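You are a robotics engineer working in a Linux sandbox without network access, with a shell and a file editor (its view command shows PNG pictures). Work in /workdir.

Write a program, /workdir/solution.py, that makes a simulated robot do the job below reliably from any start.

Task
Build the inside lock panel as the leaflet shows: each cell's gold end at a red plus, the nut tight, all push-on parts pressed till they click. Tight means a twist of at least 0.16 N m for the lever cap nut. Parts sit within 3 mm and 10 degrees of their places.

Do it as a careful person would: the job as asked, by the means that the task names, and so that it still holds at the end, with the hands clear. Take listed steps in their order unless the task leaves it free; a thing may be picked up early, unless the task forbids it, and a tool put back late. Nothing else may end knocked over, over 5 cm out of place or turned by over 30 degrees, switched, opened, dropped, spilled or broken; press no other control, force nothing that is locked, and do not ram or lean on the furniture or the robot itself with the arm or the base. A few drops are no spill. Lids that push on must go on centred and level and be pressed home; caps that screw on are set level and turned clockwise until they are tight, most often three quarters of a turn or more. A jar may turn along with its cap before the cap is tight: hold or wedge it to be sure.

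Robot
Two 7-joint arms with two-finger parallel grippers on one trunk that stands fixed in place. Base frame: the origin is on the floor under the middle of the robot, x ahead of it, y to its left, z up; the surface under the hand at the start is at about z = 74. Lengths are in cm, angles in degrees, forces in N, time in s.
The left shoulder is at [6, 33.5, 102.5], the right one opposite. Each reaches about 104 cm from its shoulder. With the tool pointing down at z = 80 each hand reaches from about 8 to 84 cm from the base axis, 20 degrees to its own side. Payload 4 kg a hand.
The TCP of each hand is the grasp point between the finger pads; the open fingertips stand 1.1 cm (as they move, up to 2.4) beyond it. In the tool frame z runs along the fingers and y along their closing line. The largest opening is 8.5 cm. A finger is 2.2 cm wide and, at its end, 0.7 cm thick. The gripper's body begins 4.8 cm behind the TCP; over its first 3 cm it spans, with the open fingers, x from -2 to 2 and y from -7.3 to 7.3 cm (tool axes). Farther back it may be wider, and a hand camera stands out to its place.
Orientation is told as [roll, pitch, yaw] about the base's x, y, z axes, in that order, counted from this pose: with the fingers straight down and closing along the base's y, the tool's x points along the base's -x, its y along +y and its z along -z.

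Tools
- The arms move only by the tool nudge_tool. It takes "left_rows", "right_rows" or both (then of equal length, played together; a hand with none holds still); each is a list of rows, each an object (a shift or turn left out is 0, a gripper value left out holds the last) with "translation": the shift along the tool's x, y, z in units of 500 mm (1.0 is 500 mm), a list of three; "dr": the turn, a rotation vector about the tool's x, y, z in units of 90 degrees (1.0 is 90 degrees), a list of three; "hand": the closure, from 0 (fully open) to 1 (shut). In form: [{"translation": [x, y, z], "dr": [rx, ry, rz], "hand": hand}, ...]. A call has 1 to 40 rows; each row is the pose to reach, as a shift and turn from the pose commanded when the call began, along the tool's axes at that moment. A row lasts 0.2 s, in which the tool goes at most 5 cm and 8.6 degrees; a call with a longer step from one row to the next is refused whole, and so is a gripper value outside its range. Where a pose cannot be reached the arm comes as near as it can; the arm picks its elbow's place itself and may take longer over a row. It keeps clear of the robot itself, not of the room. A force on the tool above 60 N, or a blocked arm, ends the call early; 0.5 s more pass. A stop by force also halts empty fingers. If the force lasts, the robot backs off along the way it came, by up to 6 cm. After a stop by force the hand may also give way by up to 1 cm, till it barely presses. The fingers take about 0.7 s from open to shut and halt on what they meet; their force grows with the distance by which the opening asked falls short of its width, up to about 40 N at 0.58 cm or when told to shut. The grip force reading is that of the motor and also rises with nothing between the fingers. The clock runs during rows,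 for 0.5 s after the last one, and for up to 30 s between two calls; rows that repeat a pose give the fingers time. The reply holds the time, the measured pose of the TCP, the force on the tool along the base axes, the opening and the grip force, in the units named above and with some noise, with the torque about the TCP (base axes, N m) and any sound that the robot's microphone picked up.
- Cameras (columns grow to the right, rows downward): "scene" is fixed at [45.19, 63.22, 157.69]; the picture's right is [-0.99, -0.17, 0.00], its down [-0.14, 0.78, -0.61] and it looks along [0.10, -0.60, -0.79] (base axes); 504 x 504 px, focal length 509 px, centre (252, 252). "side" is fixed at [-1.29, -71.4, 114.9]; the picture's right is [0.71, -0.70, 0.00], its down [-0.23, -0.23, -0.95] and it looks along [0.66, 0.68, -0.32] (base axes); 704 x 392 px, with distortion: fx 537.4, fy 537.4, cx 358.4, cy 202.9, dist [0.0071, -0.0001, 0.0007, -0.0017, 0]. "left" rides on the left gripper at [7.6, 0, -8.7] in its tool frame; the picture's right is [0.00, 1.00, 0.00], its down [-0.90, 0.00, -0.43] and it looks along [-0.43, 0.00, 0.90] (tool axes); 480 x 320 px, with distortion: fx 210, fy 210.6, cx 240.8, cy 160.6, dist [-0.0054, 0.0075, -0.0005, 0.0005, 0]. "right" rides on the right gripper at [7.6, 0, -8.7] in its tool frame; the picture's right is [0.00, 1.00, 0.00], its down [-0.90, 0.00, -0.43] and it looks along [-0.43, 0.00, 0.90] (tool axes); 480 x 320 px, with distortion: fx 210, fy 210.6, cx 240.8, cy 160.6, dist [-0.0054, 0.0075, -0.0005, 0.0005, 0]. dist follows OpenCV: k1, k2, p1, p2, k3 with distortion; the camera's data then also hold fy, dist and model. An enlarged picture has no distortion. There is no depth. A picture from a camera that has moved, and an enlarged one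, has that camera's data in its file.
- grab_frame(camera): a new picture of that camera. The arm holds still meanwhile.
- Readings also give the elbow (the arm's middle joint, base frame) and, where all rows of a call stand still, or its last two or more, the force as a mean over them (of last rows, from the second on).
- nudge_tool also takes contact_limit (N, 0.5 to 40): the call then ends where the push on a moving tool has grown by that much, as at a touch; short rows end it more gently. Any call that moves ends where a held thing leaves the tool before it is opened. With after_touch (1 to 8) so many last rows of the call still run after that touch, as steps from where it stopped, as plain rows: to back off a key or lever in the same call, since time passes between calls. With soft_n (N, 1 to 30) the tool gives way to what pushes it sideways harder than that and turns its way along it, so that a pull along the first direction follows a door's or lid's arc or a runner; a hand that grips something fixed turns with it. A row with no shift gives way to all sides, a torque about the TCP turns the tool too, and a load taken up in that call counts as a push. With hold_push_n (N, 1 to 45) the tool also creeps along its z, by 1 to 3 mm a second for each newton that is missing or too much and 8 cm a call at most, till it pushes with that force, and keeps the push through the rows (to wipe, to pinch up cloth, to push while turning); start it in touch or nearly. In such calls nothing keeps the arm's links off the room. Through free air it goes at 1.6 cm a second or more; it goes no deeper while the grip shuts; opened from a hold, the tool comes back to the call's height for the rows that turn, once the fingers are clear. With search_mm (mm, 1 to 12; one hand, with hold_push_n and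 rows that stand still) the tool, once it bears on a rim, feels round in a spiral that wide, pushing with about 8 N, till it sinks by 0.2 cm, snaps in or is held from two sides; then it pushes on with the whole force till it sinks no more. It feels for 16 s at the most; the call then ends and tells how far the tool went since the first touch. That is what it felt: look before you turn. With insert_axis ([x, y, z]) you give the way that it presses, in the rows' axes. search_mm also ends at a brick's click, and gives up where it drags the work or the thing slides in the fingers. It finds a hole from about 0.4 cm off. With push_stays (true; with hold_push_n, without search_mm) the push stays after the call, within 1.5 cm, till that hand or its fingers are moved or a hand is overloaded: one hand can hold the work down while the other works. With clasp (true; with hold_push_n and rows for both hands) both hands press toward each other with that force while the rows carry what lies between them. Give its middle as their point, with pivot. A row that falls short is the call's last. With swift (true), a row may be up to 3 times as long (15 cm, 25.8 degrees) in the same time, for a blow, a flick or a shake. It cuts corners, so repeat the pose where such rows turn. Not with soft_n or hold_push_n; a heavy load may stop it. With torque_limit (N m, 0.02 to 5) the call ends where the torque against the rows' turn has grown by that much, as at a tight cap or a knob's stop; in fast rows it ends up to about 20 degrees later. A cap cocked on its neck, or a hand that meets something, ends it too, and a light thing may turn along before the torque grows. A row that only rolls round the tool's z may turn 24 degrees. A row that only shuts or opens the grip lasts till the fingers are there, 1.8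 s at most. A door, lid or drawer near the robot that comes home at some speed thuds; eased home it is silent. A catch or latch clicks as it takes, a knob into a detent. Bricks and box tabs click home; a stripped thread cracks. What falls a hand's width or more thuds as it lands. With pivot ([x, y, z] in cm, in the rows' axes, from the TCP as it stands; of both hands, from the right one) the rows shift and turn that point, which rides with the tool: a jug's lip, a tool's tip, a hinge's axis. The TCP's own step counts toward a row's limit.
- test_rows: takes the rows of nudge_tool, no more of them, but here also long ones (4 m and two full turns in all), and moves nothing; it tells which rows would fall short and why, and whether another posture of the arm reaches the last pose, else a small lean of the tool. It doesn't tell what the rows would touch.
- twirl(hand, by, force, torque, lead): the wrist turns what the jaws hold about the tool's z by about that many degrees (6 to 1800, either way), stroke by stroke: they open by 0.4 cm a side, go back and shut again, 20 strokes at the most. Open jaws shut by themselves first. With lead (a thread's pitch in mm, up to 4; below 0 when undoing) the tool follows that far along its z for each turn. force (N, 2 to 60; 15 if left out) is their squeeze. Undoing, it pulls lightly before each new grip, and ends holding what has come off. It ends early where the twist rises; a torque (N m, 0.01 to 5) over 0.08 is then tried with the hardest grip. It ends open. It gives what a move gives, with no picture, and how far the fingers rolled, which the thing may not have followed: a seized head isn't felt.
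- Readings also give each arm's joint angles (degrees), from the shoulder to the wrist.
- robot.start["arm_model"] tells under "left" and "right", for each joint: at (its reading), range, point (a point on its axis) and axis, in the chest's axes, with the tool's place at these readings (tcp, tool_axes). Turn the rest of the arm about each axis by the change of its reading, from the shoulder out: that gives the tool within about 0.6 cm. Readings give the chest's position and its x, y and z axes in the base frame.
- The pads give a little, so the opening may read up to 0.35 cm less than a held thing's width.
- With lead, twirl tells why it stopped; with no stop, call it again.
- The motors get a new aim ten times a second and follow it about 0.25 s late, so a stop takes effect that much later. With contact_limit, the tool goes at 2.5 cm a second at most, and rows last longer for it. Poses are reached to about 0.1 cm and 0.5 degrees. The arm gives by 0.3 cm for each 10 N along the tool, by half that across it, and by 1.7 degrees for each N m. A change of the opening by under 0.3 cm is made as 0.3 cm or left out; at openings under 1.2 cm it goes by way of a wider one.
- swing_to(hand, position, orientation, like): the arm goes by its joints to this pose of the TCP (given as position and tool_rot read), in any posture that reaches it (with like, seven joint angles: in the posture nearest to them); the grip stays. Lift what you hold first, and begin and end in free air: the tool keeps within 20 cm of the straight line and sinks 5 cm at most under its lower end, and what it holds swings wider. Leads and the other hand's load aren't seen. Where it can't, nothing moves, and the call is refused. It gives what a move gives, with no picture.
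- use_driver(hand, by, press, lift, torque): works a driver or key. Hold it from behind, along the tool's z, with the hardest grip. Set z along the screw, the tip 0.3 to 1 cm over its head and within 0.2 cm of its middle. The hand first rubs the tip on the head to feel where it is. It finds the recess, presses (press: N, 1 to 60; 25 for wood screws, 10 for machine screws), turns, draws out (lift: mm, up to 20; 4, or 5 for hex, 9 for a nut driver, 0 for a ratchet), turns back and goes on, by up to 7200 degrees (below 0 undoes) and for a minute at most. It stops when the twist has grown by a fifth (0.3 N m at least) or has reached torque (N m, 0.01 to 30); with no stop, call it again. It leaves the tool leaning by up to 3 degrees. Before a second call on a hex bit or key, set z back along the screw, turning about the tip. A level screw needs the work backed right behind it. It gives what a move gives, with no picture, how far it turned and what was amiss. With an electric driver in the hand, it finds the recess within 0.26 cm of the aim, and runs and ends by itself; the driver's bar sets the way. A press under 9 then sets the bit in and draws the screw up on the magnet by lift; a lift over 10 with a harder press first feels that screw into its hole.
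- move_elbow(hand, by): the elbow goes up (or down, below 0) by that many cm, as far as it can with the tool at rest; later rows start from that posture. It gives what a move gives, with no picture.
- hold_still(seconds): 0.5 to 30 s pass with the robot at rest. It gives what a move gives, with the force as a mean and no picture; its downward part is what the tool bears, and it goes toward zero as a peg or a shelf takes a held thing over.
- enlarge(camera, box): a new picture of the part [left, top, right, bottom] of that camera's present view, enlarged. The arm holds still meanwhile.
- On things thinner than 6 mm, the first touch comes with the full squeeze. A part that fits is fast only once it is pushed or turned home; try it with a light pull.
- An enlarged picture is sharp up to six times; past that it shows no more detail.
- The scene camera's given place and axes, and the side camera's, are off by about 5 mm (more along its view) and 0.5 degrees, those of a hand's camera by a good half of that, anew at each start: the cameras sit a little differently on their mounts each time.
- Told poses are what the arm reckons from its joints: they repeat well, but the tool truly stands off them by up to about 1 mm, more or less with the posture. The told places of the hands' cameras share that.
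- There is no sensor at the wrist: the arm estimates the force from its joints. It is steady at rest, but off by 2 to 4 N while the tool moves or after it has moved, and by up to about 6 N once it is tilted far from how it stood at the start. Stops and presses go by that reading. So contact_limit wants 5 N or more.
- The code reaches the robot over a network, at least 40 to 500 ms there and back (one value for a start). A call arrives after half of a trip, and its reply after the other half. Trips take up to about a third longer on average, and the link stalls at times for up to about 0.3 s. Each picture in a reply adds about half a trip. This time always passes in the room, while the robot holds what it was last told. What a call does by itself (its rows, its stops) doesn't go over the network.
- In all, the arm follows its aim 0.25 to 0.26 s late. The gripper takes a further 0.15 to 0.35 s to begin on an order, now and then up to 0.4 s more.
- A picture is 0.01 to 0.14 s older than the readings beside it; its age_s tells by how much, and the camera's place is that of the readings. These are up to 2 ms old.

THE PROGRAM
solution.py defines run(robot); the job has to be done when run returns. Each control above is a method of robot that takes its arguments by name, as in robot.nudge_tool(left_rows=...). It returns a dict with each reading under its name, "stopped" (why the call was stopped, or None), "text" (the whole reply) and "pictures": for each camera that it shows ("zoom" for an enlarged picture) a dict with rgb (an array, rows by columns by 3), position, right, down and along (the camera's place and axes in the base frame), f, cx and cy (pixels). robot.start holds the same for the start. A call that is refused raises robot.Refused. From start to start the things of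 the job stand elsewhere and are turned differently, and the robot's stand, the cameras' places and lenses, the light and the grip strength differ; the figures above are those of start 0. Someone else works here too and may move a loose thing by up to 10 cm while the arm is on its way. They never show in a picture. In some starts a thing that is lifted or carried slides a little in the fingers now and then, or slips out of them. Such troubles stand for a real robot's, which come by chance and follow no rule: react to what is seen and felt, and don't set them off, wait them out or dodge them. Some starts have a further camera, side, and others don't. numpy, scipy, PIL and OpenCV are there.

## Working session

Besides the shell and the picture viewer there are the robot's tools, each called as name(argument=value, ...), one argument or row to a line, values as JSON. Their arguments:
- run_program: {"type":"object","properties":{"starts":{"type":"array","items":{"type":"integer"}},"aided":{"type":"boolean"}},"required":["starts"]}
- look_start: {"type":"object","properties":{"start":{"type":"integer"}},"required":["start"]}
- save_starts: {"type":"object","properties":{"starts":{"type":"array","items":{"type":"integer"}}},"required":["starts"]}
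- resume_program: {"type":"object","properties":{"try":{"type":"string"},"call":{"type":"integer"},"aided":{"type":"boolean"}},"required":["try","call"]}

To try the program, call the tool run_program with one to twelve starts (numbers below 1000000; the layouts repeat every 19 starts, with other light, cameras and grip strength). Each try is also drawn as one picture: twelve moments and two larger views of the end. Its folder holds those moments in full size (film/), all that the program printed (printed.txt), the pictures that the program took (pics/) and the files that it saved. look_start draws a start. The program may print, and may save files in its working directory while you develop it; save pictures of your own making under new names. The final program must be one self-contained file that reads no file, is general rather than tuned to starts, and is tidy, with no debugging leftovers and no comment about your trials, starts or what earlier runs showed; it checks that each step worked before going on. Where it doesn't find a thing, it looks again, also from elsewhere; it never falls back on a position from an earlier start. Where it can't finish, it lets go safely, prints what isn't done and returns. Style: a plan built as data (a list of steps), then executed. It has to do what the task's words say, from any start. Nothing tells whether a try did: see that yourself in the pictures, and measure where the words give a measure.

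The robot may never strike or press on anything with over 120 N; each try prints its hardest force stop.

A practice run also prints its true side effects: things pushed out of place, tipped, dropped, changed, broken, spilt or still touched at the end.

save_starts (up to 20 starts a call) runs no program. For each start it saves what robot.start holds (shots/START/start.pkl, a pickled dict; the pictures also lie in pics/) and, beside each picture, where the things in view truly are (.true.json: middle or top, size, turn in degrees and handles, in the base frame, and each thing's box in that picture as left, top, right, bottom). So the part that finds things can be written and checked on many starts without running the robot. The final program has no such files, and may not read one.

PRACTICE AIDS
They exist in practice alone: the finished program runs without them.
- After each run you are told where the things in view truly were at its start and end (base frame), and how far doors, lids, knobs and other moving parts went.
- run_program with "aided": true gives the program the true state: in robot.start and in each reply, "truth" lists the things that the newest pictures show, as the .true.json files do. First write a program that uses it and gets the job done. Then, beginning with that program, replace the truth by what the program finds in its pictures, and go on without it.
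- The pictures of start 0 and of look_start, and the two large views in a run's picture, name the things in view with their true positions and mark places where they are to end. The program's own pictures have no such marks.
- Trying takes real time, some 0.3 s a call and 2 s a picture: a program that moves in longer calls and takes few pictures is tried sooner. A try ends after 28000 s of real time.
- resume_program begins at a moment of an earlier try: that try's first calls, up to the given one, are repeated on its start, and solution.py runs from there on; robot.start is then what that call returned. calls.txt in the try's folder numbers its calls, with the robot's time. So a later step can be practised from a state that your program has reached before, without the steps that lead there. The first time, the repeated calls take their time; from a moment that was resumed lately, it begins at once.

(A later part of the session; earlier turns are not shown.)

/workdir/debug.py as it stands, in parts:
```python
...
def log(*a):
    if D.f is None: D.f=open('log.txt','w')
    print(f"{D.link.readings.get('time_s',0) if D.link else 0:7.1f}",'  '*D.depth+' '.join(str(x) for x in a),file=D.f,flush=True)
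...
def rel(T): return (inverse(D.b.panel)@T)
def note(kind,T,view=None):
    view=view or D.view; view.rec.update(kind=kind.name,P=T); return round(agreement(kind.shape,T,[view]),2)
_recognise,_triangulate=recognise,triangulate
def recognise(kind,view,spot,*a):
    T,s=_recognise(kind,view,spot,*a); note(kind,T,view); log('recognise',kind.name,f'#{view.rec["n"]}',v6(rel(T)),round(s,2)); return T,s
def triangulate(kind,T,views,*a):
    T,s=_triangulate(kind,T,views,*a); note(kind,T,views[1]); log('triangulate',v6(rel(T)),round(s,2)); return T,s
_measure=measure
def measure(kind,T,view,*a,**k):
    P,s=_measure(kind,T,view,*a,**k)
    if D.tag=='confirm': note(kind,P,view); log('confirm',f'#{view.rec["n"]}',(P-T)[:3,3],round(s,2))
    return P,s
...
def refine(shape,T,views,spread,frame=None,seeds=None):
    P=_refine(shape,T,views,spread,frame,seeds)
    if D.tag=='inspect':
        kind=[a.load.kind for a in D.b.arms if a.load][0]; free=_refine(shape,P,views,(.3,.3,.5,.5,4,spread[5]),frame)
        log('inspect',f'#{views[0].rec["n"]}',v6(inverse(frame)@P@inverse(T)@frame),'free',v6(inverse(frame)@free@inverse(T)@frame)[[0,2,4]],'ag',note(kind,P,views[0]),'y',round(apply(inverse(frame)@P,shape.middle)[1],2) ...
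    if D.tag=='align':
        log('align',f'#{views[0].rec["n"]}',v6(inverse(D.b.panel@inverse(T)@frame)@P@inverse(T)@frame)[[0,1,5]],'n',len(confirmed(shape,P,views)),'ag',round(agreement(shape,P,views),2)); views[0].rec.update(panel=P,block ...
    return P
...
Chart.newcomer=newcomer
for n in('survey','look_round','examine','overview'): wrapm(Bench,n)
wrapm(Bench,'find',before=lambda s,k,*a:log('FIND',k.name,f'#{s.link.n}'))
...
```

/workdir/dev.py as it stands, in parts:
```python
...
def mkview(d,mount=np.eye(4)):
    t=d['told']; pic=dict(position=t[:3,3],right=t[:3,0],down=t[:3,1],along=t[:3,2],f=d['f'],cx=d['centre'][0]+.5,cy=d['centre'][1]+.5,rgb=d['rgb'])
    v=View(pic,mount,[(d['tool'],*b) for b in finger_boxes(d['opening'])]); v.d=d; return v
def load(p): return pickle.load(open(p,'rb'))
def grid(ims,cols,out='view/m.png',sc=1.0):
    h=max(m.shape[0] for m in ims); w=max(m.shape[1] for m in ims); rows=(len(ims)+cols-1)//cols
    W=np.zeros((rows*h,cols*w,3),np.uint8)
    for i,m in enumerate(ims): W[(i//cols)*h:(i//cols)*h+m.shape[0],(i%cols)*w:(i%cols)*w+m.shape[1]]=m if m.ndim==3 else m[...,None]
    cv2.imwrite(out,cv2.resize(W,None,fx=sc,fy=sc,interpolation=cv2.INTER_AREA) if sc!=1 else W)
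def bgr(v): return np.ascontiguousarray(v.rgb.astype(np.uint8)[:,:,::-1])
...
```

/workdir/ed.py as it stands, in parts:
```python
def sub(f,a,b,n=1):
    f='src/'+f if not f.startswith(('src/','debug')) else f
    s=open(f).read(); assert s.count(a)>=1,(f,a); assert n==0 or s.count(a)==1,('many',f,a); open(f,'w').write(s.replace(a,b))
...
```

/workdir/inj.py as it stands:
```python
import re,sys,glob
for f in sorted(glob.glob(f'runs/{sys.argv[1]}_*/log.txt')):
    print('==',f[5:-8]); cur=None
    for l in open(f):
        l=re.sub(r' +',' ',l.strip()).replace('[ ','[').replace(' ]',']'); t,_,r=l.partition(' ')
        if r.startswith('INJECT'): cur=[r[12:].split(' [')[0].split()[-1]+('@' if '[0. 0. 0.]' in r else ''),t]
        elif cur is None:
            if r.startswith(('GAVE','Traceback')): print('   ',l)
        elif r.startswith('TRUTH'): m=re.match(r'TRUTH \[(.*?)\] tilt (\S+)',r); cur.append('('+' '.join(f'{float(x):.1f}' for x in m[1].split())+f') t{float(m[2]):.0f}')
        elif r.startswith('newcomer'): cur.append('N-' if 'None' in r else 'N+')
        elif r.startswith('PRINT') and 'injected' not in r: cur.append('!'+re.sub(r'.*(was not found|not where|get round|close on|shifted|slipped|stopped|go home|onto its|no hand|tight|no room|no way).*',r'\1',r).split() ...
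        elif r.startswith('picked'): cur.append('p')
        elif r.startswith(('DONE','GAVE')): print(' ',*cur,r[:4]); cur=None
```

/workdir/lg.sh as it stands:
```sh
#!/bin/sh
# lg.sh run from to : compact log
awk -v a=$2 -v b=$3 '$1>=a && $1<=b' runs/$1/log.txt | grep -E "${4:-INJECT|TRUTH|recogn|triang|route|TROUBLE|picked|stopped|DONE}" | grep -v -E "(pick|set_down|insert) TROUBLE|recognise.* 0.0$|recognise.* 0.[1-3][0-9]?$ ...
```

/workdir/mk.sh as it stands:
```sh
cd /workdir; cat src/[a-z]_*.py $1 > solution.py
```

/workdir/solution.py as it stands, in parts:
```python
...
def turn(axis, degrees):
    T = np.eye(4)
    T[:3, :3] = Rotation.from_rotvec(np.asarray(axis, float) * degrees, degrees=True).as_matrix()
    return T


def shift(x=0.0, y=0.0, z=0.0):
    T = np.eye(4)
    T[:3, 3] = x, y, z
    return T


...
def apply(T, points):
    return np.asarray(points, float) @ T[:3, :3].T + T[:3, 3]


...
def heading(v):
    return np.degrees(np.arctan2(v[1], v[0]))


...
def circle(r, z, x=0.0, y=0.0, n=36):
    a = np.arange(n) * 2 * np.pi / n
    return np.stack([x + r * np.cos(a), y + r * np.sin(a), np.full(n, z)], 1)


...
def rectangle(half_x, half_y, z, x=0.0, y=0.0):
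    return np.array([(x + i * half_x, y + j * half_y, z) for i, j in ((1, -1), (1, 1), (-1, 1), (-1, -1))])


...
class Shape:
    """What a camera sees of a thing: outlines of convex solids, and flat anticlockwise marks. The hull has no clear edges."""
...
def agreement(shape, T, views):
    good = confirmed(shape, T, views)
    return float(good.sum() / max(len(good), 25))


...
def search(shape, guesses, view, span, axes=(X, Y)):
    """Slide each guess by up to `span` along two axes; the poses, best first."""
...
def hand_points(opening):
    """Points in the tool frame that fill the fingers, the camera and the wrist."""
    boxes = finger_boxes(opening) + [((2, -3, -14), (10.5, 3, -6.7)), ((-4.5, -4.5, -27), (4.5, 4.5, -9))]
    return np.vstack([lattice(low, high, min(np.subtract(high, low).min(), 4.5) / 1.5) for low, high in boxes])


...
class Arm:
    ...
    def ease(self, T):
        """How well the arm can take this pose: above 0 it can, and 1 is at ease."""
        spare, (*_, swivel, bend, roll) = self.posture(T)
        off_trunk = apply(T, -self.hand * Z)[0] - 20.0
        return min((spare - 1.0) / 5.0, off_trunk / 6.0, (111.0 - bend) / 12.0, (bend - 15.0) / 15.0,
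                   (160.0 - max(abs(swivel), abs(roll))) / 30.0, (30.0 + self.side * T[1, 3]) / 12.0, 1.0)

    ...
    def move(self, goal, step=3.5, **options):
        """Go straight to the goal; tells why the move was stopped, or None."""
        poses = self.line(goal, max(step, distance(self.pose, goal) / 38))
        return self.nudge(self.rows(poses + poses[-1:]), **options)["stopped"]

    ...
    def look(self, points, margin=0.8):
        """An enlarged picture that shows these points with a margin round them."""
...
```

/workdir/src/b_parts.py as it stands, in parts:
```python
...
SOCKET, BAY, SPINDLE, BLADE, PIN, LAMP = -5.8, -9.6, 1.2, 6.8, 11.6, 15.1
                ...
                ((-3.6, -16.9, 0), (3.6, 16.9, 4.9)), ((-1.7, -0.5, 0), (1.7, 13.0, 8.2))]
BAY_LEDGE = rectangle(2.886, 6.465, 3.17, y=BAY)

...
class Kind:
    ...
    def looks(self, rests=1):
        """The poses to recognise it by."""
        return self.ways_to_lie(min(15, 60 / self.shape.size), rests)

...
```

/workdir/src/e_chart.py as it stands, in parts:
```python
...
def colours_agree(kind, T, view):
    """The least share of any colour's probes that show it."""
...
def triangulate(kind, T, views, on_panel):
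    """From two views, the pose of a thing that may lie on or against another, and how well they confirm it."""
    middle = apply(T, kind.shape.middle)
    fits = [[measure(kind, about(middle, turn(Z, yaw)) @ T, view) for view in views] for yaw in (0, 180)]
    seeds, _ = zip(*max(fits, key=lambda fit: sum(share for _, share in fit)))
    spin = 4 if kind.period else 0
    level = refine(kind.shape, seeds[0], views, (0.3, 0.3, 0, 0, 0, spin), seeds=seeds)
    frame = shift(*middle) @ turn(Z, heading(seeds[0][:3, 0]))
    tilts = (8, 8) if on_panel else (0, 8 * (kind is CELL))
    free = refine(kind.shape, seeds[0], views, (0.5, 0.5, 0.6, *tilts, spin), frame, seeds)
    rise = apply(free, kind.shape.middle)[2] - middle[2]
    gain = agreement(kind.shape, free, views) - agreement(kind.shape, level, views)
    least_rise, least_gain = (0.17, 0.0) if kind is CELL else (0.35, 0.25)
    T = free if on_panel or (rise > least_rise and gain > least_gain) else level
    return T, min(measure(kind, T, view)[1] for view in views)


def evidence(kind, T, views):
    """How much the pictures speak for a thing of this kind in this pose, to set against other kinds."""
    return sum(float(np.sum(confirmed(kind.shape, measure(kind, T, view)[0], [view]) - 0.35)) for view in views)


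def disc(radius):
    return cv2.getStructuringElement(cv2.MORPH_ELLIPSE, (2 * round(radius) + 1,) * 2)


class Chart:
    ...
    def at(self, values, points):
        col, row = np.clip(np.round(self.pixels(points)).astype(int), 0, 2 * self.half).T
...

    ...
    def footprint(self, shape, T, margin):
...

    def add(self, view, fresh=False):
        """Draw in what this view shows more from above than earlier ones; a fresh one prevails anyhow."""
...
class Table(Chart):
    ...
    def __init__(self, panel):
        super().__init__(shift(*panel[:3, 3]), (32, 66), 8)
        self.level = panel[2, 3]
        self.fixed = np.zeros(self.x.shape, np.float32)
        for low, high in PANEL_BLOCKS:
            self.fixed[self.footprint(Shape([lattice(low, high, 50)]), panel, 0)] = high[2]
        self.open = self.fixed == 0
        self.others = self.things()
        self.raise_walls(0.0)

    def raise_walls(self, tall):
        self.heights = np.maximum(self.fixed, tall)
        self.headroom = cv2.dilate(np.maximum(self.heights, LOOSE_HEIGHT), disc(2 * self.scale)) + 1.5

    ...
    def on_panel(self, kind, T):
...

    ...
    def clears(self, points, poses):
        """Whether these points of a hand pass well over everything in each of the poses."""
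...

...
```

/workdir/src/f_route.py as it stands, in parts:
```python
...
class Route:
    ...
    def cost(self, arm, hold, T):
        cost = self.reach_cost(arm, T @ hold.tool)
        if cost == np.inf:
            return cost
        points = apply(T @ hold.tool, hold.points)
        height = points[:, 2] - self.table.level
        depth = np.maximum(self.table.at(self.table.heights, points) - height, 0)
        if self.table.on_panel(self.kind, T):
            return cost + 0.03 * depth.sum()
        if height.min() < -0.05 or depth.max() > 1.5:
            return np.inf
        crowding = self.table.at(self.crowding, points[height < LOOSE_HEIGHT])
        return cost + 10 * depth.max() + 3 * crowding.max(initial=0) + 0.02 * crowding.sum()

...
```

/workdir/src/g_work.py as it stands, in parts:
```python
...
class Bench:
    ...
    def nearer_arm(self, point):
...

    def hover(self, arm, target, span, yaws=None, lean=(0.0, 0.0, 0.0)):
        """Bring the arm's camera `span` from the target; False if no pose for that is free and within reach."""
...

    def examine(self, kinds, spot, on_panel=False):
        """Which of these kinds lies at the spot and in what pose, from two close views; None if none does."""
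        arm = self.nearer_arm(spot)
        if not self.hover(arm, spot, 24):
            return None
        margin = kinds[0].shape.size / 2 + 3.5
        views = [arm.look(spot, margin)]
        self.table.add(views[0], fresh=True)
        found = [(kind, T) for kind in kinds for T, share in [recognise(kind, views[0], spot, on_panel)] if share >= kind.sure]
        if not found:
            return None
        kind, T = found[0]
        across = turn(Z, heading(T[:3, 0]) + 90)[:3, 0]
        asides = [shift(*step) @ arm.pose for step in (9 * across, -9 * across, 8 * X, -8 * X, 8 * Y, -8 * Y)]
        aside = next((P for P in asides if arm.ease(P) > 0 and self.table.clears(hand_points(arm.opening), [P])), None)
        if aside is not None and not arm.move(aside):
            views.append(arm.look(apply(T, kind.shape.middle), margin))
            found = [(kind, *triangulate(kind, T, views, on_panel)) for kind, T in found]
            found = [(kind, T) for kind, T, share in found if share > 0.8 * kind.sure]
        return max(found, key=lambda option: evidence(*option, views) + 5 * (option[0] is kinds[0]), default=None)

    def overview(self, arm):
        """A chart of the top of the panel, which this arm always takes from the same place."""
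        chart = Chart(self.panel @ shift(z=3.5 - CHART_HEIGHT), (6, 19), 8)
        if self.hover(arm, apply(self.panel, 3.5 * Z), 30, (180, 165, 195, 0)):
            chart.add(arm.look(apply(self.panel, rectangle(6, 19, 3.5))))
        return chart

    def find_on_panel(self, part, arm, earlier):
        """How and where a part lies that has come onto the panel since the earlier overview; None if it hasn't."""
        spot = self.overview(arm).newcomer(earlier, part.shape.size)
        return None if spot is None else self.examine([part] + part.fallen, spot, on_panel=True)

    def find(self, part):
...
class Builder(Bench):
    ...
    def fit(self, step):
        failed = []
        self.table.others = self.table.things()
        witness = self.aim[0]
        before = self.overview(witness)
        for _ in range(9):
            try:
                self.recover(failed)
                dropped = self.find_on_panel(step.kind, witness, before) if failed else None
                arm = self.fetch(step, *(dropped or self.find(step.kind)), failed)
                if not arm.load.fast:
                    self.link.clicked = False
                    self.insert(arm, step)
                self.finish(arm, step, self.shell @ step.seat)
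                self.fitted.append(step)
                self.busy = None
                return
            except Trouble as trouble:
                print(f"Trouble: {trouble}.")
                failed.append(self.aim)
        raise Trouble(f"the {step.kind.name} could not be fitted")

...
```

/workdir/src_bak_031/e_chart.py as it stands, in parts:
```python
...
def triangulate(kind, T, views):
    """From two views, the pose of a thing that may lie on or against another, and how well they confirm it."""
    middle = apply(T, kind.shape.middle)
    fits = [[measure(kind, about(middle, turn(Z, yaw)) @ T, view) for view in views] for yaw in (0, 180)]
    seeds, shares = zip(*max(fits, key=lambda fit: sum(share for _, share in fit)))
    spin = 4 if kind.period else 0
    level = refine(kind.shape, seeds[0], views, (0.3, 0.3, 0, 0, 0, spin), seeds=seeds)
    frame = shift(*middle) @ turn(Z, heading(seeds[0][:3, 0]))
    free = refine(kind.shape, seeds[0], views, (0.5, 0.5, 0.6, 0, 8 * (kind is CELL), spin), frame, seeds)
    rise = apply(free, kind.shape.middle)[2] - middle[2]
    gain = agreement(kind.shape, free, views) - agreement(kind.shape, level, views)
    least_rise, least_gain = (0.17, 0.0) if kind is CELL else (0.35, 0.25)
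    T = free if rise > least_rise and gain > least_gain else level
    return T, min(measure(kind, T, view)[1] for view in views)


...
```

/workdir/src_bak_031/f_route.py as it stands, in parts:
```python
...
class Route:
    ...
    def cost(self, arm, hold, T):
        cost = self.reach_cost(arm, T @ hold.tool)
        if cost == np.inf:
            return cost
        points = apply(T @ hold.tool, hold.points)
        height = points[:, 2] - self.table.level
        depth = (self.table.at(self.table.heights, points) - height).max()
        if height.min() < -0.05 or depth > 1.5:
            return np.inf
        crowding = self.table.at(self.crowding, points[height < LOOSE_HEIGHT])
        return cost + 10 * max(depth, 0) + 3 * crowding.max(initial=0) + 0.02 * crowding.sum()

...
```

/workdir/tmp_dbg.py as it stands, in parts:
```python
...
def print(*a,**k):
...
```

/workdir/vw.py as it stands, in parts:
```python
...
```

```bash
cd /workdir && for f in runs/02[6-9]_*/log.txt runs/03[01]_*/log.txt; do grep -n -i -B1 -E "left the tool|leaves|slipped|no longer|lost" $f | grep -v "^--" | sed "s|^|${f:5:11} |" | cut -c1-200; done | head -70
```

```text
026_start13 127-  533.7 SET_DOWN #301
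026_start13 128:  538.0   #303 swing l {} tip [10.1  -4.86 12.37] F [-0.1, 0.7, 1.3] w 0.0 ['heard: thud', 'stopped (left hand): the held thing left the tool; the commanded pose is now the measured on
026_start13 129:  538.0 set_down TROUBLE the left hand was stopped on its way: stopped (left hand): the held thing left the tool; the commanded pose is now the measured one
026_start13 130:  538.0 FAILED the left hand was stopped on its way: stopped (left hand): the held thing left the tool; the commanded pose is now the measured one
028_start18 17-  153.7   SET_DOWN #75
028_start18 18:  156.7     #77 swing l {} tip [-12.37 -18.34  11.62] F [1.5, -0.1, 0.3] w 0.0 ['heard: thud', 'stopped (left hand): the held thing left the tool; the commanded pose is now the measured
028_start18 19:  156.7   set_down TROUBLE the left hand was stopped on its way: stopped (left hand): the held thing left the tool; the commanded pose is now the measured one
028_start18 62-  287.1   picked w 1.0
028_start18 63:  299.4   #148 nudge r {'contact_limit': 12} tip [-13.47  12.82   7.9 ] F [0.3, -2.4, 1.5] w 0.0 ['heard: thud', 'stopped in row 4 (right hand): the held thing left the tool; the comman
029_start18 78-  354.7   SET_DOWN #173
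029_start18 79:  363.9     #175 swing l {} tip [10.85 22.86 14.79] F [1.7, -0.6, -0.8] w 0.0 ['heard: thud', 'stopped (left hand): the held thing left the tool; the commanded pose is now the measured 
029_start18 80:  363.9   set_down TROUBLE the left hand was stopped on its way: stopped (left hand): the held thing left the tool; the commanded pose is now the measured one
030_start24 81-  333.8   INSERT #163
030_start24 82:  335.8     #164 nudge r {} tip [ -2.61 -47.94   7.57] F [0.2, 1.0, -2.5] w 0.0 ['stopped in row 3 (right hand): the held thing left the tool; the commanded pose is now the measured one
030_start24 83:  335.8   insert TROUBLE the right hand was stopped on its way: stopped in row 3 (right hand): the held thing left the tool; the commanded pose is now the measured one
030_start28 80-  357.6   INSERT #162
030_start28 81:  359.4     #163 nudge r {} tip [-10.99 -10.31   7.55] F [1.0, 0.0, 0.1] w 0.0 ['stopped in row 3 (right hand): the held thing left the tool; the commanded pose is now the measured one'
030_start28 82:  359.4   insert TROUBLE the right hand was stopped on its way: stopped in row 3 (right hand): the held thing left the tool; the commanded pose is now the measured one
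030_start28 389- 1051.8     #546 nudge l {} tip [11.39 29.36  0.21] F [-2.5, -1.8, 1.8] w 2.96 
030_start28 390: 1053.2     #547 nudge l {} tip [11.34 29.35  3.12] F [-1.4, -0.2, -1.4] w 0.0 ['stopped in row 4 (left hand): the held thing left the tool; the commanded pose is now the measured one'
030_start28 391: 1053.2     inspect TROUBLE the small trim ring has slipped from the fingers
030_start28 392: 1053.2   pick TROUBLE the small trim ring has slipped from the fingers
031_start29 19-  208.2       inspect #79 [ 0.08 -0.04 -0.02 -0.01 -0.1  -0.16] free [ 0.08 -0.03 -0.05] ag 0.95 y -0.01
031_start29 20:  210.4     #80 nudge l {} tip [18.98 29.41  1.07] F [1.6, -0.4, 0.5] w 0.0 ['stopped in row 2 (left hand): the held thing left the tool; the commanded pose is now the measured one']
031_start30 445-  939.6   INSERT #596
031_start30 446:  944.1     #598 swing r {} tip [-6.54 20.5  11.65] F [0.1, -2.7, 0.2] w 0.0 ['heard: thud', 'stopped (right hand): the held thing left the tool; the commanded pose is now the measured
031_start30 447:  944.1   insert TROUBLE the right hand was stopped on its way: stopped (right hand): the held thing left the tool; the commanded pose is now the measured one
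031_start32 43-  265.8   INSERT #118
031_start32 44:  271.1     #121 nudge r {'contact_limit': 12} tip [ 0.01 -5.89  9.92] F [1.5, 0.8, -1.9] w 0.0 ['stopped in row 2 (right hand): the held thing left the tool; the commanded pose is now 
031_start32 45:  271.1   insert TROUBLE the right hand was stopped on its way: stopped in row 2 (right hand): the held thing left the tool; the commanded pose is now the measured one
031_start35 84-  296.3   INSERT #164
031_start35 85:  297.5     #165 nudge r {} tip [-13.66  -2.65   7.6 ] F [1.1, -1.0, -2.0] w 0.0 ['stopped in row 3 (right hand): the held thing left the tool; the commanded pose is now the measured on
031_start35 86:  297.5   insert TROUBLE the right hand was stopped on its way: stopped in row 3 (right hand): the held thing left the tool; the commanded pose is now the measured one
031_start35 343-  703.8   INSERT #468
031_start35 344:  706.9     #470 swing l {} tip [-2.66 36.99 11.73] F [0.9, -1.3, -2.8] w 0.0 ['heard: thud', 'stopped (left hand): the held thing left the tool; the commanded pose is now the measured
031_start35 345:  706.9   insert TROUBLE the left hand was stopped on its way: stopped (left hand): the held thing left the tool; the commanded pose is now the measured one
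```

```bash
cd /workdir && cat pv.py; ./py - <<'EOF'
from dev import *
d=load('runs/032_start55/data.pkl')
print([(v['n'],v['tag']) for v in d['views']][:40])
ims=[bgr(mkview(v)) for v in d['views'] if v['tag']=='calibrate'][:6]
grid(ims,3)
EOF
```

```text
# pv.py run t0 t1 : examine pictures
exec(open('dev.py').read()); ims=[]
for arg in sys.argv[1:]:
    run,sel=arg.split(':'); d=load(f'runs/{run}/data.pkl')
    for v in d['views']:
        if str(v['n']) in sel.split(','): ims.append(label(bgr(mkview(v)),f"{run[9:]} {v['n']} {v['tag']}"))
grid(ims,4,sc=0.7)
[(5, 'find_panel'), (7, 'find_panel'), (9, 'find_panel'), (11, 'calibrate'), (13, 'calibrate'), (15, 'calibrate'), (17, 'calibrate'), (19, 'calibrate'), (21, 'calibrate'), (23, 'survey'), (25, 'survey'), (27, 'survey'), (29, 'survey'), (31, 'survey'), (33, 'survey'), (36, 'calibrate'), (38, 'calibrate'), (40, 'calibrate'), (42, 'calibrate'), (44, 'calibrate'), (46, 'calibrate'), (48, 'survey'), (50, 'survey'), (52, 'survey'), (54, 'survey'), (56, 'survey'), (58, 'survey'), (60, 'overview'), (62, 'examine'), (64, 'examine'), (67, 'confirm'), (72, 'confirm'), (75, 'inspect'), (79, 'inspect'), (89, 'confirm'), (94, 'confirm'), (97, 'inspect'), (110, 'look_round'), (113, 'overview'), (116, 'examine')]
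```

View /workdir/view/m.png

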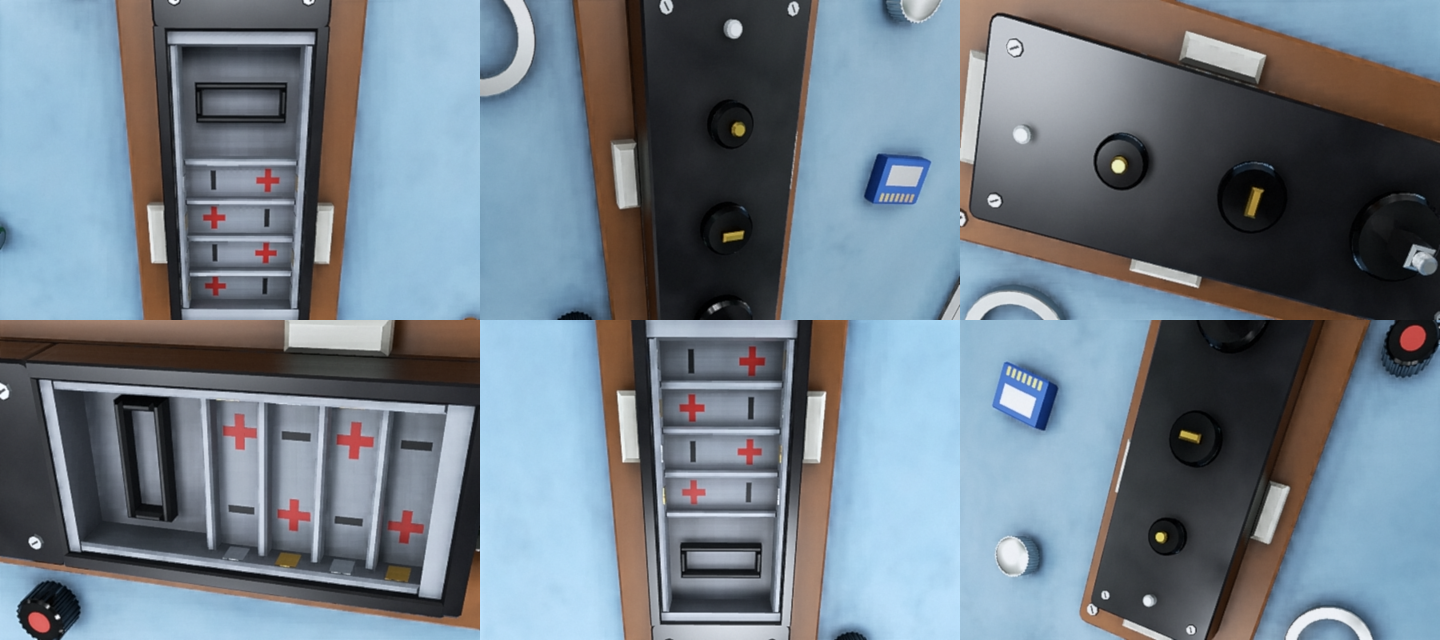

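```bash
cd /workdir && cp -r src src_bak_032 && cat ed.py && ./py - <<'EOF'
from ed import *
sub('src/b_parts.py','''BAY_LEDGE = rectangle''','''# The top faces of the bare panel.
PANEL_RELIEF = [rectangle(5.5, 19.0, 0.8), rectangle(3.4, 16.7, 2.1), rectangle(3.4, 10.1, 3.5, y=6.6),
                rectangle(3.4, 0.5, 3.5, y=-16.2), rectangle(0.4, 16.7, 3.5, x=-3.0), rectangle(0.4, 16.7, 3.5, x=3.0),
                circle(1.65, 4.3, y=SPINDLE), circle(0.6, 7.6, y=SPINDLE), circle(1.25, 4.3, y=BLADE), circle(0.95, 4.3, y=PIN)]
BAY_LEDGE = rectangle''')
s=open('src/e_chart.py').read(); o=open('src_bak_031/e_chart.py').read()
a,b=s.index('def recognise'),s.index('def evidence'); c,d=o.index('def recognise'),o.index('def evidence')
new=o[c:d].replace('seeds, shares = zip','seeds, _ = zip')+'''def locate(kind, spot, views):
    """The pose of a thing seen at a spot, at any height and slant, and how well two views confirm it."""
    shape, (first, second) = kind.shape, views
    ray = (first.eye - spot) / (first.eye - spot)[2]
    guesses = [shift(*spot + rise * ray) @ T for rise in (-2, 0, 2) for T in kind.looks(None)]
    poses = []
    for T in search(shape, guesses, first, 2.0)[:15]:
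        T, _ = measure(kind, T, first)
        ray = first.eye - apply(T, shape.middle)
        depths = [shift(*ray * rise / ray[2]) @ T for rise in np.arange(-2.5, 2.6, 0.12)]
        T = max(depths, key=lambda T: agreement(shape, T, [second]))
        for _ in range(2):
            T = refine(shape, T, views, (0.5, 0.5, 0.6, 10, 10, 6 if kind.period else 0), shift(*apply(T, shape.middle)))
        poses.append(T)
    T = max(poses, key=lambda T: evidence(kind, T, views) * (colours_agree(kind, T, first) > 0.3))
    return T, min(measure(kind, T, view)[1] for view in views)


'''
open('src/e_chart.py','w').write(s[:a]+new+s[b:])
sub('src/e_chart.py','''        self.open = self.fixed == 0
''','''        self.relief = np.zeros(self.x.shape, np.float32)
        for face in PANEL_RELIEF:
            self.build_up(Shape(marks=[face]), panel)
        self.open = self.fixed == 0
''')
sub('src/e_chart.py','''    def raise_walls(self, tall):''','''    def build_up(self, shape, T):
        """Add a thing to the relief of the panel as it stands now."""
        top = apply(T, shape.corners)[:, 2].max() - self.level
        self.relief = np.maximum(self.relief, top * self.footprint(shape, T, 0))

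    def raise_walls(self, tall):''')
sub('src/f_route.py','''        depth = np.maximum(self.table.at(self.table.heights, points) - height, 0)
        if self.table.on_panel(self.kind, T):
            return cost + 0.03 * depth.sum()
        if height.min() < -0.05 or depth.max() > 1.5:''','''        ground = self.table.relief if self.table.on_panel(self.kind, T) else self.table.heights
        depth = (self.table.at(ground, points) - height).max()
        if height.min() < -0.05 or depth > 1.5:''')
sub('src/f_route.py','10 * depth.max() +','10 * max(depth, 0) +')
s=open('src/g_work.py').read()
a,b=s.index('    def examine('),s.index('    def overview(')
s=s[:a]+'''    def step_aside(self, arm, way):
        """Move the hand for a second view, along this way if it can; tells whether it has."""
        asides = [shift(*step) @ arm.pose for step in (9 * way, -9 * way, 8 * X, -8 * X, 8 * Y, -8 * Y)]
        aside = next((P for P in asides if arm.ease(P) > 0 and self.table.clears(hand_points(arm.opening), [P])), None)
        return aside is not None and not arm.move(aside)

    def examine(self, kinds, spot):
        """Which of these kinds lies at the spot and in what pose, from two close views; None if none does."""
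        arm = self.nearer_arm(spot)
        if not self.hover(arm, spot, 24):
            return None
        margin = kinds[0].shape.size / 2 + 3.5
        views = [arm.look(spot, margin)]
        self.table.add(views[0], fresh=True)
        found = [(kind, T) for kind in kinds for T, share in [recognise(kind, views[0], spot)] if share >= kind.sure]
        if not found:
            return None
        kind, T = found[0]
        if self.step_aside(arm, turn(Z, heading(T[:3, 0]) + 90)[:3, 0]):
            views.append(arm.look(apply(T, kind.shape.middle), margin))
            found = [(kind, P) for kind, T in found for P, share in [triangulate(kind, T, views)] if share > 0.8 * kind.sure]
        return likeliest(found, views, kinds[0])

'''+s[b:]
open('src/g_work.py','w').write(s)
sub('src/g_work.py','''        return None if spot is None else self.examine([part] + part.fallen, spot, on_panel=True)
''','''        if spot is None or not self.hover(arm, spot, 22, (180, 165, 195, 0)):
            return None
        margin = part.shape.size / 2 + 3.5
        views = [arm.look(spot, margin)]
        if not self.step_aside(arm, turn(Z, 45)[:3, 0]):
            return None
        views.append(arm.look(spot, margin))
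        found = [(kind, T) for kind in [part] + part.fallen for T, share in [locate(kind, spot, views)] if share > 0.8 * kind.sure]
        return likeliest(found, views, part)
''')
sub('src/e_chart.py','''def disc(radius):''','''def likeliest(found, views, part):
    """Of several kinds with their poses, the one that the pictures speak for, the part upright in case of doubt."""
    return max(found, key=lambda option: evidence(*option, views) + 5 * (option[0] is part), default=None)


def disc(radius):''')
sub('src/g_work.py','''                self.fitted.append(step)
''','''                self.fitted.append(step)
                self.table.build_up(step.kind.shape, self.shell @ step.seat)
''')
sub('debug.py','''_measure=measure
''','''_locate=locate
def locate(kind,spot,views):
    T,s=_locate(kind,spot,views); note(kind,T,views[0]); note(kind,T,views[1]); views[0].rec['spot']=spot; log('locate',kind.name,f'#{views[0].rec["n"]}',apply(rel(T),kind.shape.middle),'zaxis',T[:3,2],round(s,2)); return T,s
_measure=measure
''')
sub('debug.py',"'examine','overview')","'examine','overview','find_on_panel')")
EOF
cat debug.py exp2.py > tmp_dbg.py; sh mk.sh tmp_dbg.py; grep -c "^_insert" solution.py; ./py -c "
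import solution" && echo ok
```

```text
def sub(f,a,b,n=1):
    f='src/'+f if not f.startswith(('src/','debug')) else f
    s=open(f).read(); assert s.count(a)>=1,(f,a); assert n==0 or s.count(a)==1,('many',f,a); open(f,'w').write(s.replace(a,b))
def between(f,a,b,new):
    f='src/'+f if not f.startswith(('src/','debug')) else f
    s=open(f).read(); i=s.index(a); j=s.index(b,i) if b else len(s); open(f,'w').write(s[:i]+new+s[j:])
1
ok
```

```bash
cd /workdir && cat >> exp2.py <<'EOF'
_make_plan=make_plan
def make_plan(p): return [s for i,s in enumerate(_make_plan(p)) if i in SUBSET]
EOF
(cat debug.py exp2.py; echo "SUBSET=range(6,14)") > tmp_dbg.py; sh mk.sh tmp_dbg.py
```

```text
(no output)
```

run_program(
  starts=[40,45,50,55],
  aided=true,
)

```text
start 40: the program ran to its end; ended at 2043 s after 1026 calls; force stops 0; side effects: none; picture: runs/033_start40/film.png
truly, at the start (base frame, cm): large trim ring middle [50.5, 31.1, 74.4], turned -106.0 degrees; medium trim ring middle [64.8, 17.6, 74.4], turned -98.0 degrees; small trim ring middle [58.4, 26.8, 74.4], turned 14.0 degrees; paddle lever middle [45.6, 19.1, 75.2], turned 0.0 degrees; battery cell middle [41.5, -23.0, 74.7], turned -154.0 degrees; battery cell middle [41.0, -30.8, 74.7], turned 164.0 degrees; battery cell middle [45.6, -48.8, 75.3], turned 90.0 degrees; battery cell middle [40.4, -55.4, 74.7], turned 53.0 degrees; lever cap nut middle [72.4, 6.1, 74.7], turned -136.0 degrees; turn piece middle [48.6, -24.1, 75.0], turned 19.0 degrees; privacy button middle [70.7, -12.2, 74.8], turned -51.0 degrees; lamp lens middle [46.5, -5.8, 74.6], turned 43.0 degrees; radio module middle [45.6, 6.4, 74.5], turned -128.0 degrees; cell bay cover middle [54.0, -59.0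, 74.6], turned -160.0 degrees; cell rest middle [47.5, -42.0, 74.5], turned -90.0 degrees; inside panel shell middle [59.0, -10.0, 78.1], turned -90.0 degrees
truly, at the end (base frame, cm): large trim ring middle [59.0, -8.7, 77.9], turned 166.0 degrees; medium trim ring middle [58.9, -3.1, 77.9], turned -93.0 degrees; small trim ring middle [58.9, 1.7, 77.9], turned -58.0 degrees; paddle lever middle [54.7, -8.7, 79.5], turned 89.0 degrees; battery cell middle [41.5, -23.0, 74.7], turned -154.0 degrees; battery cell middle [41.0, -30.8, 74.7], turned 164.0 degrees; battery cell middle [45.6, -48.8, 75.3], turned 90.0 degrees; battery cell middle [40.4, -55.4, 74.7], turned 53.0 degrees; lever cap nut middle [59.0, -8.7, 81.4], turned -154.0 degrees; turn piece middle [59.0, -3.1, 79.4], turned 90.0 degrees; privacy button middle [58.9, 1.7, 79.1], turned 147.0 degrees; lamp lens middle [58.9, 5.2, 78.2], turned -114.0 degrees; radio module middle [45.5, 6.4, 74.5], turned -128.0 degrees; cell bay cover middle [54.0, -59.0, 74.6], turned -160.0 degrees; cell rest middle [47.5, -42.0, 74.5], turned -90.0 degrees

start 45: the program ran to its end; ended at 1716 s after 954 calls; force stops 0; side effects: lever nut on the floor; picture: runs/033_start45/film.png
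truly, at the start (base frame, cm): large trim ring middle [38.8, 43.7, 74.4], turned -112.0 degrees; medium trim ring middle [50.9, 31.3, 74.4], turned 170.0 degrees; small trim ring middle [69.2, 17.9, 74.4], turned -61.0 degrees; paddle lever middle [57.2, 43.6, 75.2], turned 118.0 degrees; battery cell middle [39.2, -14.4, 74.7], turned -129.0 degrees; battery cell middle [36.5, -30.5, 75.0], turned 109.0 degrees; battery cell middle [34.6, -39.8, 74.7], turned -152.0 degrees; battery cell middle [42.8, -43.3, 75.1], turned 166.0 degrees; lever cap nut middle [56.2, 24.2, 74.7], turned -16.0 degrees; turn piece middle [66.6, 34.7, 75.0], turned -81.0 degrees; privacy button middle [38.3, 4.9, 74.8], turned -134.0 degrees; lamp lens middle [43.7, 3.4, 74.6], turned 170.0 degrees; radio module middle [69.6, -4.6, 74.5], turned 175.0 degrees; cell bay cover middle [66.7, -27.3, 74.6], turned -147.0 degrees; inside panel shell middle [54.0, 0.0, 78.1], turned -90.0 degrees; cell rest middle [42.5, -32.8, 74.5], turned -89.0 degrees
truly, at the end (base frame, cm): large trim ring middle [54.0, 1.3, 77.9], turned 147.0 degrees; medium trim ring middle [54.1, 6.9, 77.9], turned 60.0 degrees; small trim ring middle [54.1, 11.7, 77.9], turned -139.0 degrees; paddle lever middle [48.6, 4.0, 77.8], turned -166.0 degrees; battery cell middle [39.2, -14.4, 74.7], turned -129.0 degrees; battery cell middle [36.5, -30.5, 75.0], turned 109.0 degrees; battery cell middle [34.6, -39.8, 74.7], turned -152.0 degrees; battery cell middle [42.8, -43.3, 75.1], turned 166.0 degrees; lever cap nut middle [27.9, -53.1, 0.7], turned -126.0 degrees; turn piece middle [44.5, 13.8, 74.9], turned -103.0 degrees; privacy button middle [54.1, 11.7, 79.1], turned 179.0 degrees; lamp lens middle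 [54.1, 15.2, 78.2], turned 158.0 degrees; radio module middle [69.6, -4.6, 74.5], turned 175.0 degrees; cell bay cover middle [66.7, -27.3, 74.6], turned -147.0 degrees; cell rest middle [42.5, -32.8, 74.5], turned -89.0 degrees

start 50: the program ran to its end; ended at 2378 s after 1142 calls; force stops 0; side effects: privacy button on the floor; picture: runs/033_start50/film.png
truly, at the start (base frame, cm): large trim ring middle [43.9, 32.6, 74.4], turned -78.0 degrees; medium trim ring middle [42.7, 39.8, 74.4], turned 114.0 degrees; small trim ring middle [42.2, 21.4, 74.4], turned -121.0 degrees; paddle lever middle [72.0, 28.0, 75.2], turned 165.0 degrees; battery cell middle [46.8, -19.6, 74.7], turned 43.0 degrees; battery cell middle [55.9, -24.9, 74.7], turned 85.0 degrees; battery cell middle [51.4, -39.5, 75.3], turned -99.0 degrees; battery cell middle [42.6, -36.9, 74.7], turned -153.0 degrees; lever cap nut middle [53.2, 31.4, 74.7], turned 121.0 degrees; turn piece middle [70.8, 3.9, 75.0], turned 164.0 degrees; privacy button middle [67.5, -2.5, 74.8], turned -105.0 degrees; lamp lens middle [38.5, 3.7, 74.6], turned 164.0 degrees; radio module middle [71.7, -12.6, 74.5], turned 109.0 degrees; cell bay cover middle [71.0, -28.4, 74.6], turned -61.0 degrees; inside panel shell middle [59.0, -5.0, 78.1], turned -90.0 degrees; cell rest middle [51.8, -37.2, 74.5], turned -99.0 degrees
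truly, at the end (base frame, cm): large trim ring middle [59.1, -3.9, 77.9], turned 61.0 degrees; medium trim ring middle [59.1, 1.7, 77.9], turned -103.0 degrees; small trim ring middle [59.1, 6.5, 77.9], turned -99.0 degrees; paddle lever middle [75.6, -4.7, 77.5], turned -9.0 degrees; battery cell middle [46.8, -19.6, 74.7], turned 43.0 degrees; battery cell middle [55.9, -24.9, 74.7], turned 85.0 degrees; battery cell middle [51.4, -39.5, 75.3], turned -99.0 degrees; battery cell middle [42.6, -36.9, 74.7], turned -153.0 degrees; lever cap nut middle [59.0, -3.9, 81.4], turned 112.0 degrees; turn piece middle [59.1, 1.7, 79.4], turned 89.0 degrees; privacy button middle [103.4, -13.5, 1.2], turned 75.0 degrees; lamp lens middle [59.1, 10.0, 78.2], turned -49.0 degrees; radio module middle [71.7, -12.6, 74.5], turned 109.0 degrees; cell bay cover middle [71.0, -28.4, 74.6], turned -61.0 degrees; cell rest middle [51.8, -37.2, 74.5], turned -99.0 degrees

start 55: the program ran to its end; ended at 2000 s after 1010 calls; force stops 0; side effects: none; picture: runs/033_start55/film.png
truly, at the start (base frame, cm): large trim ring middle [44.5, 24.9, 74.4], turned -76.0 degrees; medium trim ring middle [37.5, 30.9, 74.4], turned -154.0 degrees; small trim ring middle [39.0, 37.5, 74.4], turned -177.0 degrees; paddle lever middle [58.7, 37.5, 75.2], turned -113.0 degrees; battery cell middle [38.9, -1.7, 74.7], turned 70.0 degrees; battery cell middle [35.9, -20.5, 74.7], turned 15.0 degrees; battery cell middle [49.3, -23.6, 75.1], turned -128.0 degrees; battery cell middle [34.2, -33.2, 74.7], turned 30.0 degrees; lever cap nut middle [64.7, 26.5, 74.7], turned 100.0 degrees; turn piece middle [35.9, 14.4, 75.0], turned -123.0 degrees; privacy button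 middle [46.4, 10.1, 74.8], turned 8.0 degrees; lamp lens middle [67.4, -8.0, 74.6], turned -177.0 degrees; radio module middle [66.7, 16.9, 74.5], turned -98.0 degrees; cell bay cover middle [58.6, -28.8, 74.6], turned -112.0 degrees; cell rest middle [44.3, -24.4, 74.5], turned -99.0 degrees; inside panel shell middle [54.0, 10.0, 78.1], turned -90.0 degrees
truly, at the end (base frame, cm): large trim ring middle [54.0, 11.2, 77.9], turned 4.0 degrees; medium trim ring middle [54.1, 16.8, 77.9], turned -171.0 degrees; small trim ring middle [55.0, 23.7, 79.0], turned -175.0 degrees; paddle lever middle [46.7, 10.6, 75.2], turned 180.0 degrees; battery cell middle [38.9, -1.7, 74.7], turned 70.0 degrees; battery cell middle [35.9, -20.5, 74.7], turned 15.0 degrees; battery cell middle [49.3, -23.6, 75.1], turned -128.0 degrees; battery cell middle [34.2, -33.2, 74.7], turned 30.0 degrees; lever cap nut middle [54.0, 11.2, 81.4], turned 75.0 degrees; turn piece middle [54.1, 16.8, 79.4], turned -91.0 degrees; privacy button middle [54.1, 21.6, 79.1], turned -14.0 degrees; lamp lens middle [54.1, 25.1, 78.2], turned 146.0 degrees; radio module middle [66.7, 16.9, 74.5], turned -98.0 degrees; cell bay cover middle [58.6, -28.8, 74.6], turned -112.0 degrees; cell rest middle [44.3, -24.4, 74.5], turned -99.0 degrees
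```

```bash
cd /workdir; ./py inj.py 033
```

```text
== 033_start40
  ring@ 148.2 (0.1 1.2 3.9) t0 N+ p DONE
  ring@ 257.2 (0.1 6.8 3.9) t0 N+ p DONE
  ring 369.9 (-0.0 14.9 3.9) t0 N+ p DONE
  lens 480.8 (-2.5 13.4 4.2) t139 N+ p p p p DONE
  button 798.9 (-9.7 17.1 1.2) t90 N- p p DONE
  piece@ 1014.2 (0.2 6.7 5.5) t0 N+ p DONE
  lever@ 1143.6 (-15.3 0.8 1.2) t180 N+ p p !shifted N+ !where N- p !shifted N+ !where N+ !round N+ !where N+ !where N+ p p DONE
  nut@ 1742.3 (0.2 1.3 8.0) t0 N+ p DONE
== 033_start45
  ring@ 160.8 (0.1 1.1 3.9) t0 N+ !where N+ p DONE
  ring 292.9 (1.2 3.4 4.5) t19 N+ p DONE
  ring@ 388.8 (0.1 11.4 3.9) t0 N+ p DONE
  lens@ 508.0 (-3.2 11.3 4.2) t90 N+ p p DONE
  button 713.4 (-9.9 13.5 0.8) t0 N- p DONE
  piece 846.2 (-10.0 11.3 0.9) t122 N+ !where N- !on N+ !hand N- !on N- !on N- !on N+ !where N+ !on GAVE
  lever@ 1215.3 (-5.3 3.7 3.8) t90 N+ !found N+ GAVE
  nut 1494.3 (-26.0 -53.3 -73.3) t180 N- !found N- GAVE
== 033_start50
  ring 159.4 (-6.8 0.5 0.9) t167 N+ !found N+ p DONE
  ring 391.0 (0.8 11.8 4.5) t15 N+ !where N+ !where N+ !where N+ p DONE
  ring@ 685.4 (0.1 11.6 4.0) t0 N+ p DONE
  lens 794.0 (-2.5 13.4 4.2) t0 N+ p DONE
  button 931.9 (44.4 -9.3 -72.8) t90 N- !round N- !where N- p !stopped N- p !stopped N- !where N- p !stopped N- !where N- !round GAVE
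  piece 1511.9 (-15.6 4.9 0.9) t122 N- !on N- p p p DONE
    2051.8 GAVE UP paddle lever
  nut@ 2081.4 (0.2 1.2 8.1) t0 N+ p DONE
== 033_start55
  ring@ 162.4 (-0.0 1.1 3.9) t0 N+ !where N+ p DONE
  ring@ 301.8 (-0.0 6.8 3.9) t0 N+ p DONE
  ring 394.3 (1.7 11.7 4.6) t29 N+ !found N+ GAVE
  lens 760.6 (2.4 13.8 4.2) t90 N+ !round N+ !round N+ !on N+ !where N+ !where N+ p p DONE
  button 1243.7 (-2.1 13.2 4.3) t0 N+ p p DONE
  piece@ 1383.7 (0.1 6.8 5.5) t0 N+ p DONE
  lever@ 1522.4 (-7.2 0.6 1.2) t180 N+ !hand N+ !hand N+ !hand N+ !hand N+ !hand N+ !hand N+ !hand N+ !hand GAVE
  nut 1656.8 (0.3 -0.7 5.0) t1 N+ !on N+ p DONE
```

```bash
cd /workdir && G="INJECT|TRUTH|locate|confirm|recogn|triang|route|PRINT|picked|stopped|DONE"; ./lg.sh 033_start45 160 250 "$G"; echo; ./lg.sh 033_start50 391 620 "$G"; echo;  ./lg.sh 033_start55 162 260 "$G"; echo; ./lg.sh 033_start55 394 440 "$G"
```

```text
 160.8 INJECT DROP large trim ring [0. 0. 0.] 5.7
 164.9 TRUTH [0.07 1.13 3.87] tilt 0 seat [0. 1.2 3.5]
 164.9 PRINT Trouble: injected drop.
 179.2 locate large trim ring #91 [0.05 1.24 4.23] zaxis [0.06 0.01 1.] 0.63
 179.2 route right w 4.7 tilt 4 cost 6.91 to [0. 1.2 3.5] last True
 193.4 confirm #97 [0. -0.06 0.] 0.57
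 198.9 confirm #102 [0.03 0.01 0.] 0.53
 198.9 confirm TROUBLE the large trim ring is not where it was seen
 198.9 PRINT Trouble: the large trim ring is not where it was seen.
 219.3 locate large trim ring #112 [0.01 1.22 4.23] zaxis [0.06 -0. 1.] 0.64
 219.3 route left w 4.7 tilt 3 cost 7.06 to [0. 1.2 3.5] last True
 227.3 confirm #117 [0.04 0.01 0.] 0.65
 232.8 confirm #122 [-0.01 0.03 0.] 0.59
 241.4 picked w 4.62

 391.0 INJECT DROP medium trim ring [0.22 2.9 0.] 5.4
 395.4 TRUTH [ 0.75 11.8 4.45] tilt 15 seat [0. 6.8 3.5]
 395.4 PRINT Trouble: injected drop.
 417.0 locate medium trim ring #218 [ 0.67 11.79 4.55] zaxis [0.21 0.05 0.98] 0.75
 417.0 route left w 3.7 tilt 13 cost 1.29 to [0. 6.8 3.5] last True
 435.6 confirm #224 [-0.07 0.05 0.] 0.6
 442.1 confirm #229 [-0.04 -0.01 0.] 0.53
 442.1 confirm TROUBLE the medium trim ring is not where it was seen
 442.1 PRINT Trouble: the medium trim ring is not where it was seen.
 468.2 locate medium trim ring #239 [ 0.68 11.81 4.55] zaxis [0.23 0.04 0.97] 0.74
 468.2 route left w 3.7 tilt 13 cost 1.4 to [0. 6.8 3.5] last True
 487.6 confirm #245 [-0.1 -0.01 0.] 0.58
 494.0 confirm #250 [0. -0.01 0.] 0.52
 494.0 confirm TROUBLE the medium trim ring is not where it was seen
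 494.0 PRINT Trouble: the medium trim ring is not where it was seen.
 521.6 locate medium trim ring #260 [ 0.68 11.82 4.54] zaxis [0.22 0.05 0.98] 0.69
 521.6 route left w 3.7 tilt 13 cost 1.59 to [0. 6.8 3.5] last True
 544.1 confirm #266 [-0.01 -0.05 0.] 0.68
 549.4 confirm #270 [0.02 -0.01 0.] 0.51
 549.4 confirm TROUBLE the medium trim ring is not where it was seen
 549.4 PRINT Trouble: the medium trim ring is not where it was seen.
 579.9 locate medium trim ring #280 [ 0.67 11.79 4.64] zaxis [0.22 0.06 0.97] 0.84
 579.9 route left w 3.7 tilt 13 cost 0.45 to [0. 6.8 3.5] last True
 597.3 confirm #286 [-0.03 0.06 0.] 0.83
 603.7 confirm #291 [-0.03 0.01 0.] 0.65
 613.2 picked w 3.63

 162.4 INJECT DROP large trim ring [0. 0. 0.] 4.8
 166.9 TRUTH [-0.01 1.15 3.94] tilt 0 seat [0. 1.2 3.5]
 166.9 PRINT Trouble: injected drop.
 181.8 locate large trim ring #91 [-0.02 1.18 4.21] zaxis [0.05 -0. 1.] 0.72
 181.8 route right w 4.7 tilt 3 cost 7.14 to [0. 1.2 3.5] last True
 195.2 confirm #97 [-0.05 0.05 0.] 0.66
 201.1 confirm #102 [0.03 0.02 0.] 0.53
 201.1 confirm TROUBLE the large trim ring is not where it was seen
 201.1 PRINT Trouble: the large trim ring is not where it was seen.
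 221.8 locate large trim ring #112 [-0.05 1.22 4.27] zaxis [0.05 0. 1.] 0.74
 221.8 route left w 4.7 tilt 3 cost 6.6 to [0. 1.2 3.5] last True
 228.5 confirm #117 [0.01 -0.01 0.] 0.82
 234.2 confirm #122 [0.04 0.01 0.] 0.69
 243.1 picked w 4.69

 394.3 INJECT DROP small trim ring [0.66 0.07 0.] 6.2
 398.6 TRUTH [ 1.69 11.65 4.64] tilt 29 seat [ 0. 11.6 3.5]
 398.6 PRINT Trouble: injected drop.
 413.9 locate small trim ring #241 [ 1.7 11.71 4.43] zaxis [-0.07 -0.04 1.] 0.4
```

```bash
cd /workdir && ./py vw.py 033_start45:91,97,102 033_start50:218,224,229 033_start55:241,243 0.75
```

```text
(no output)
```

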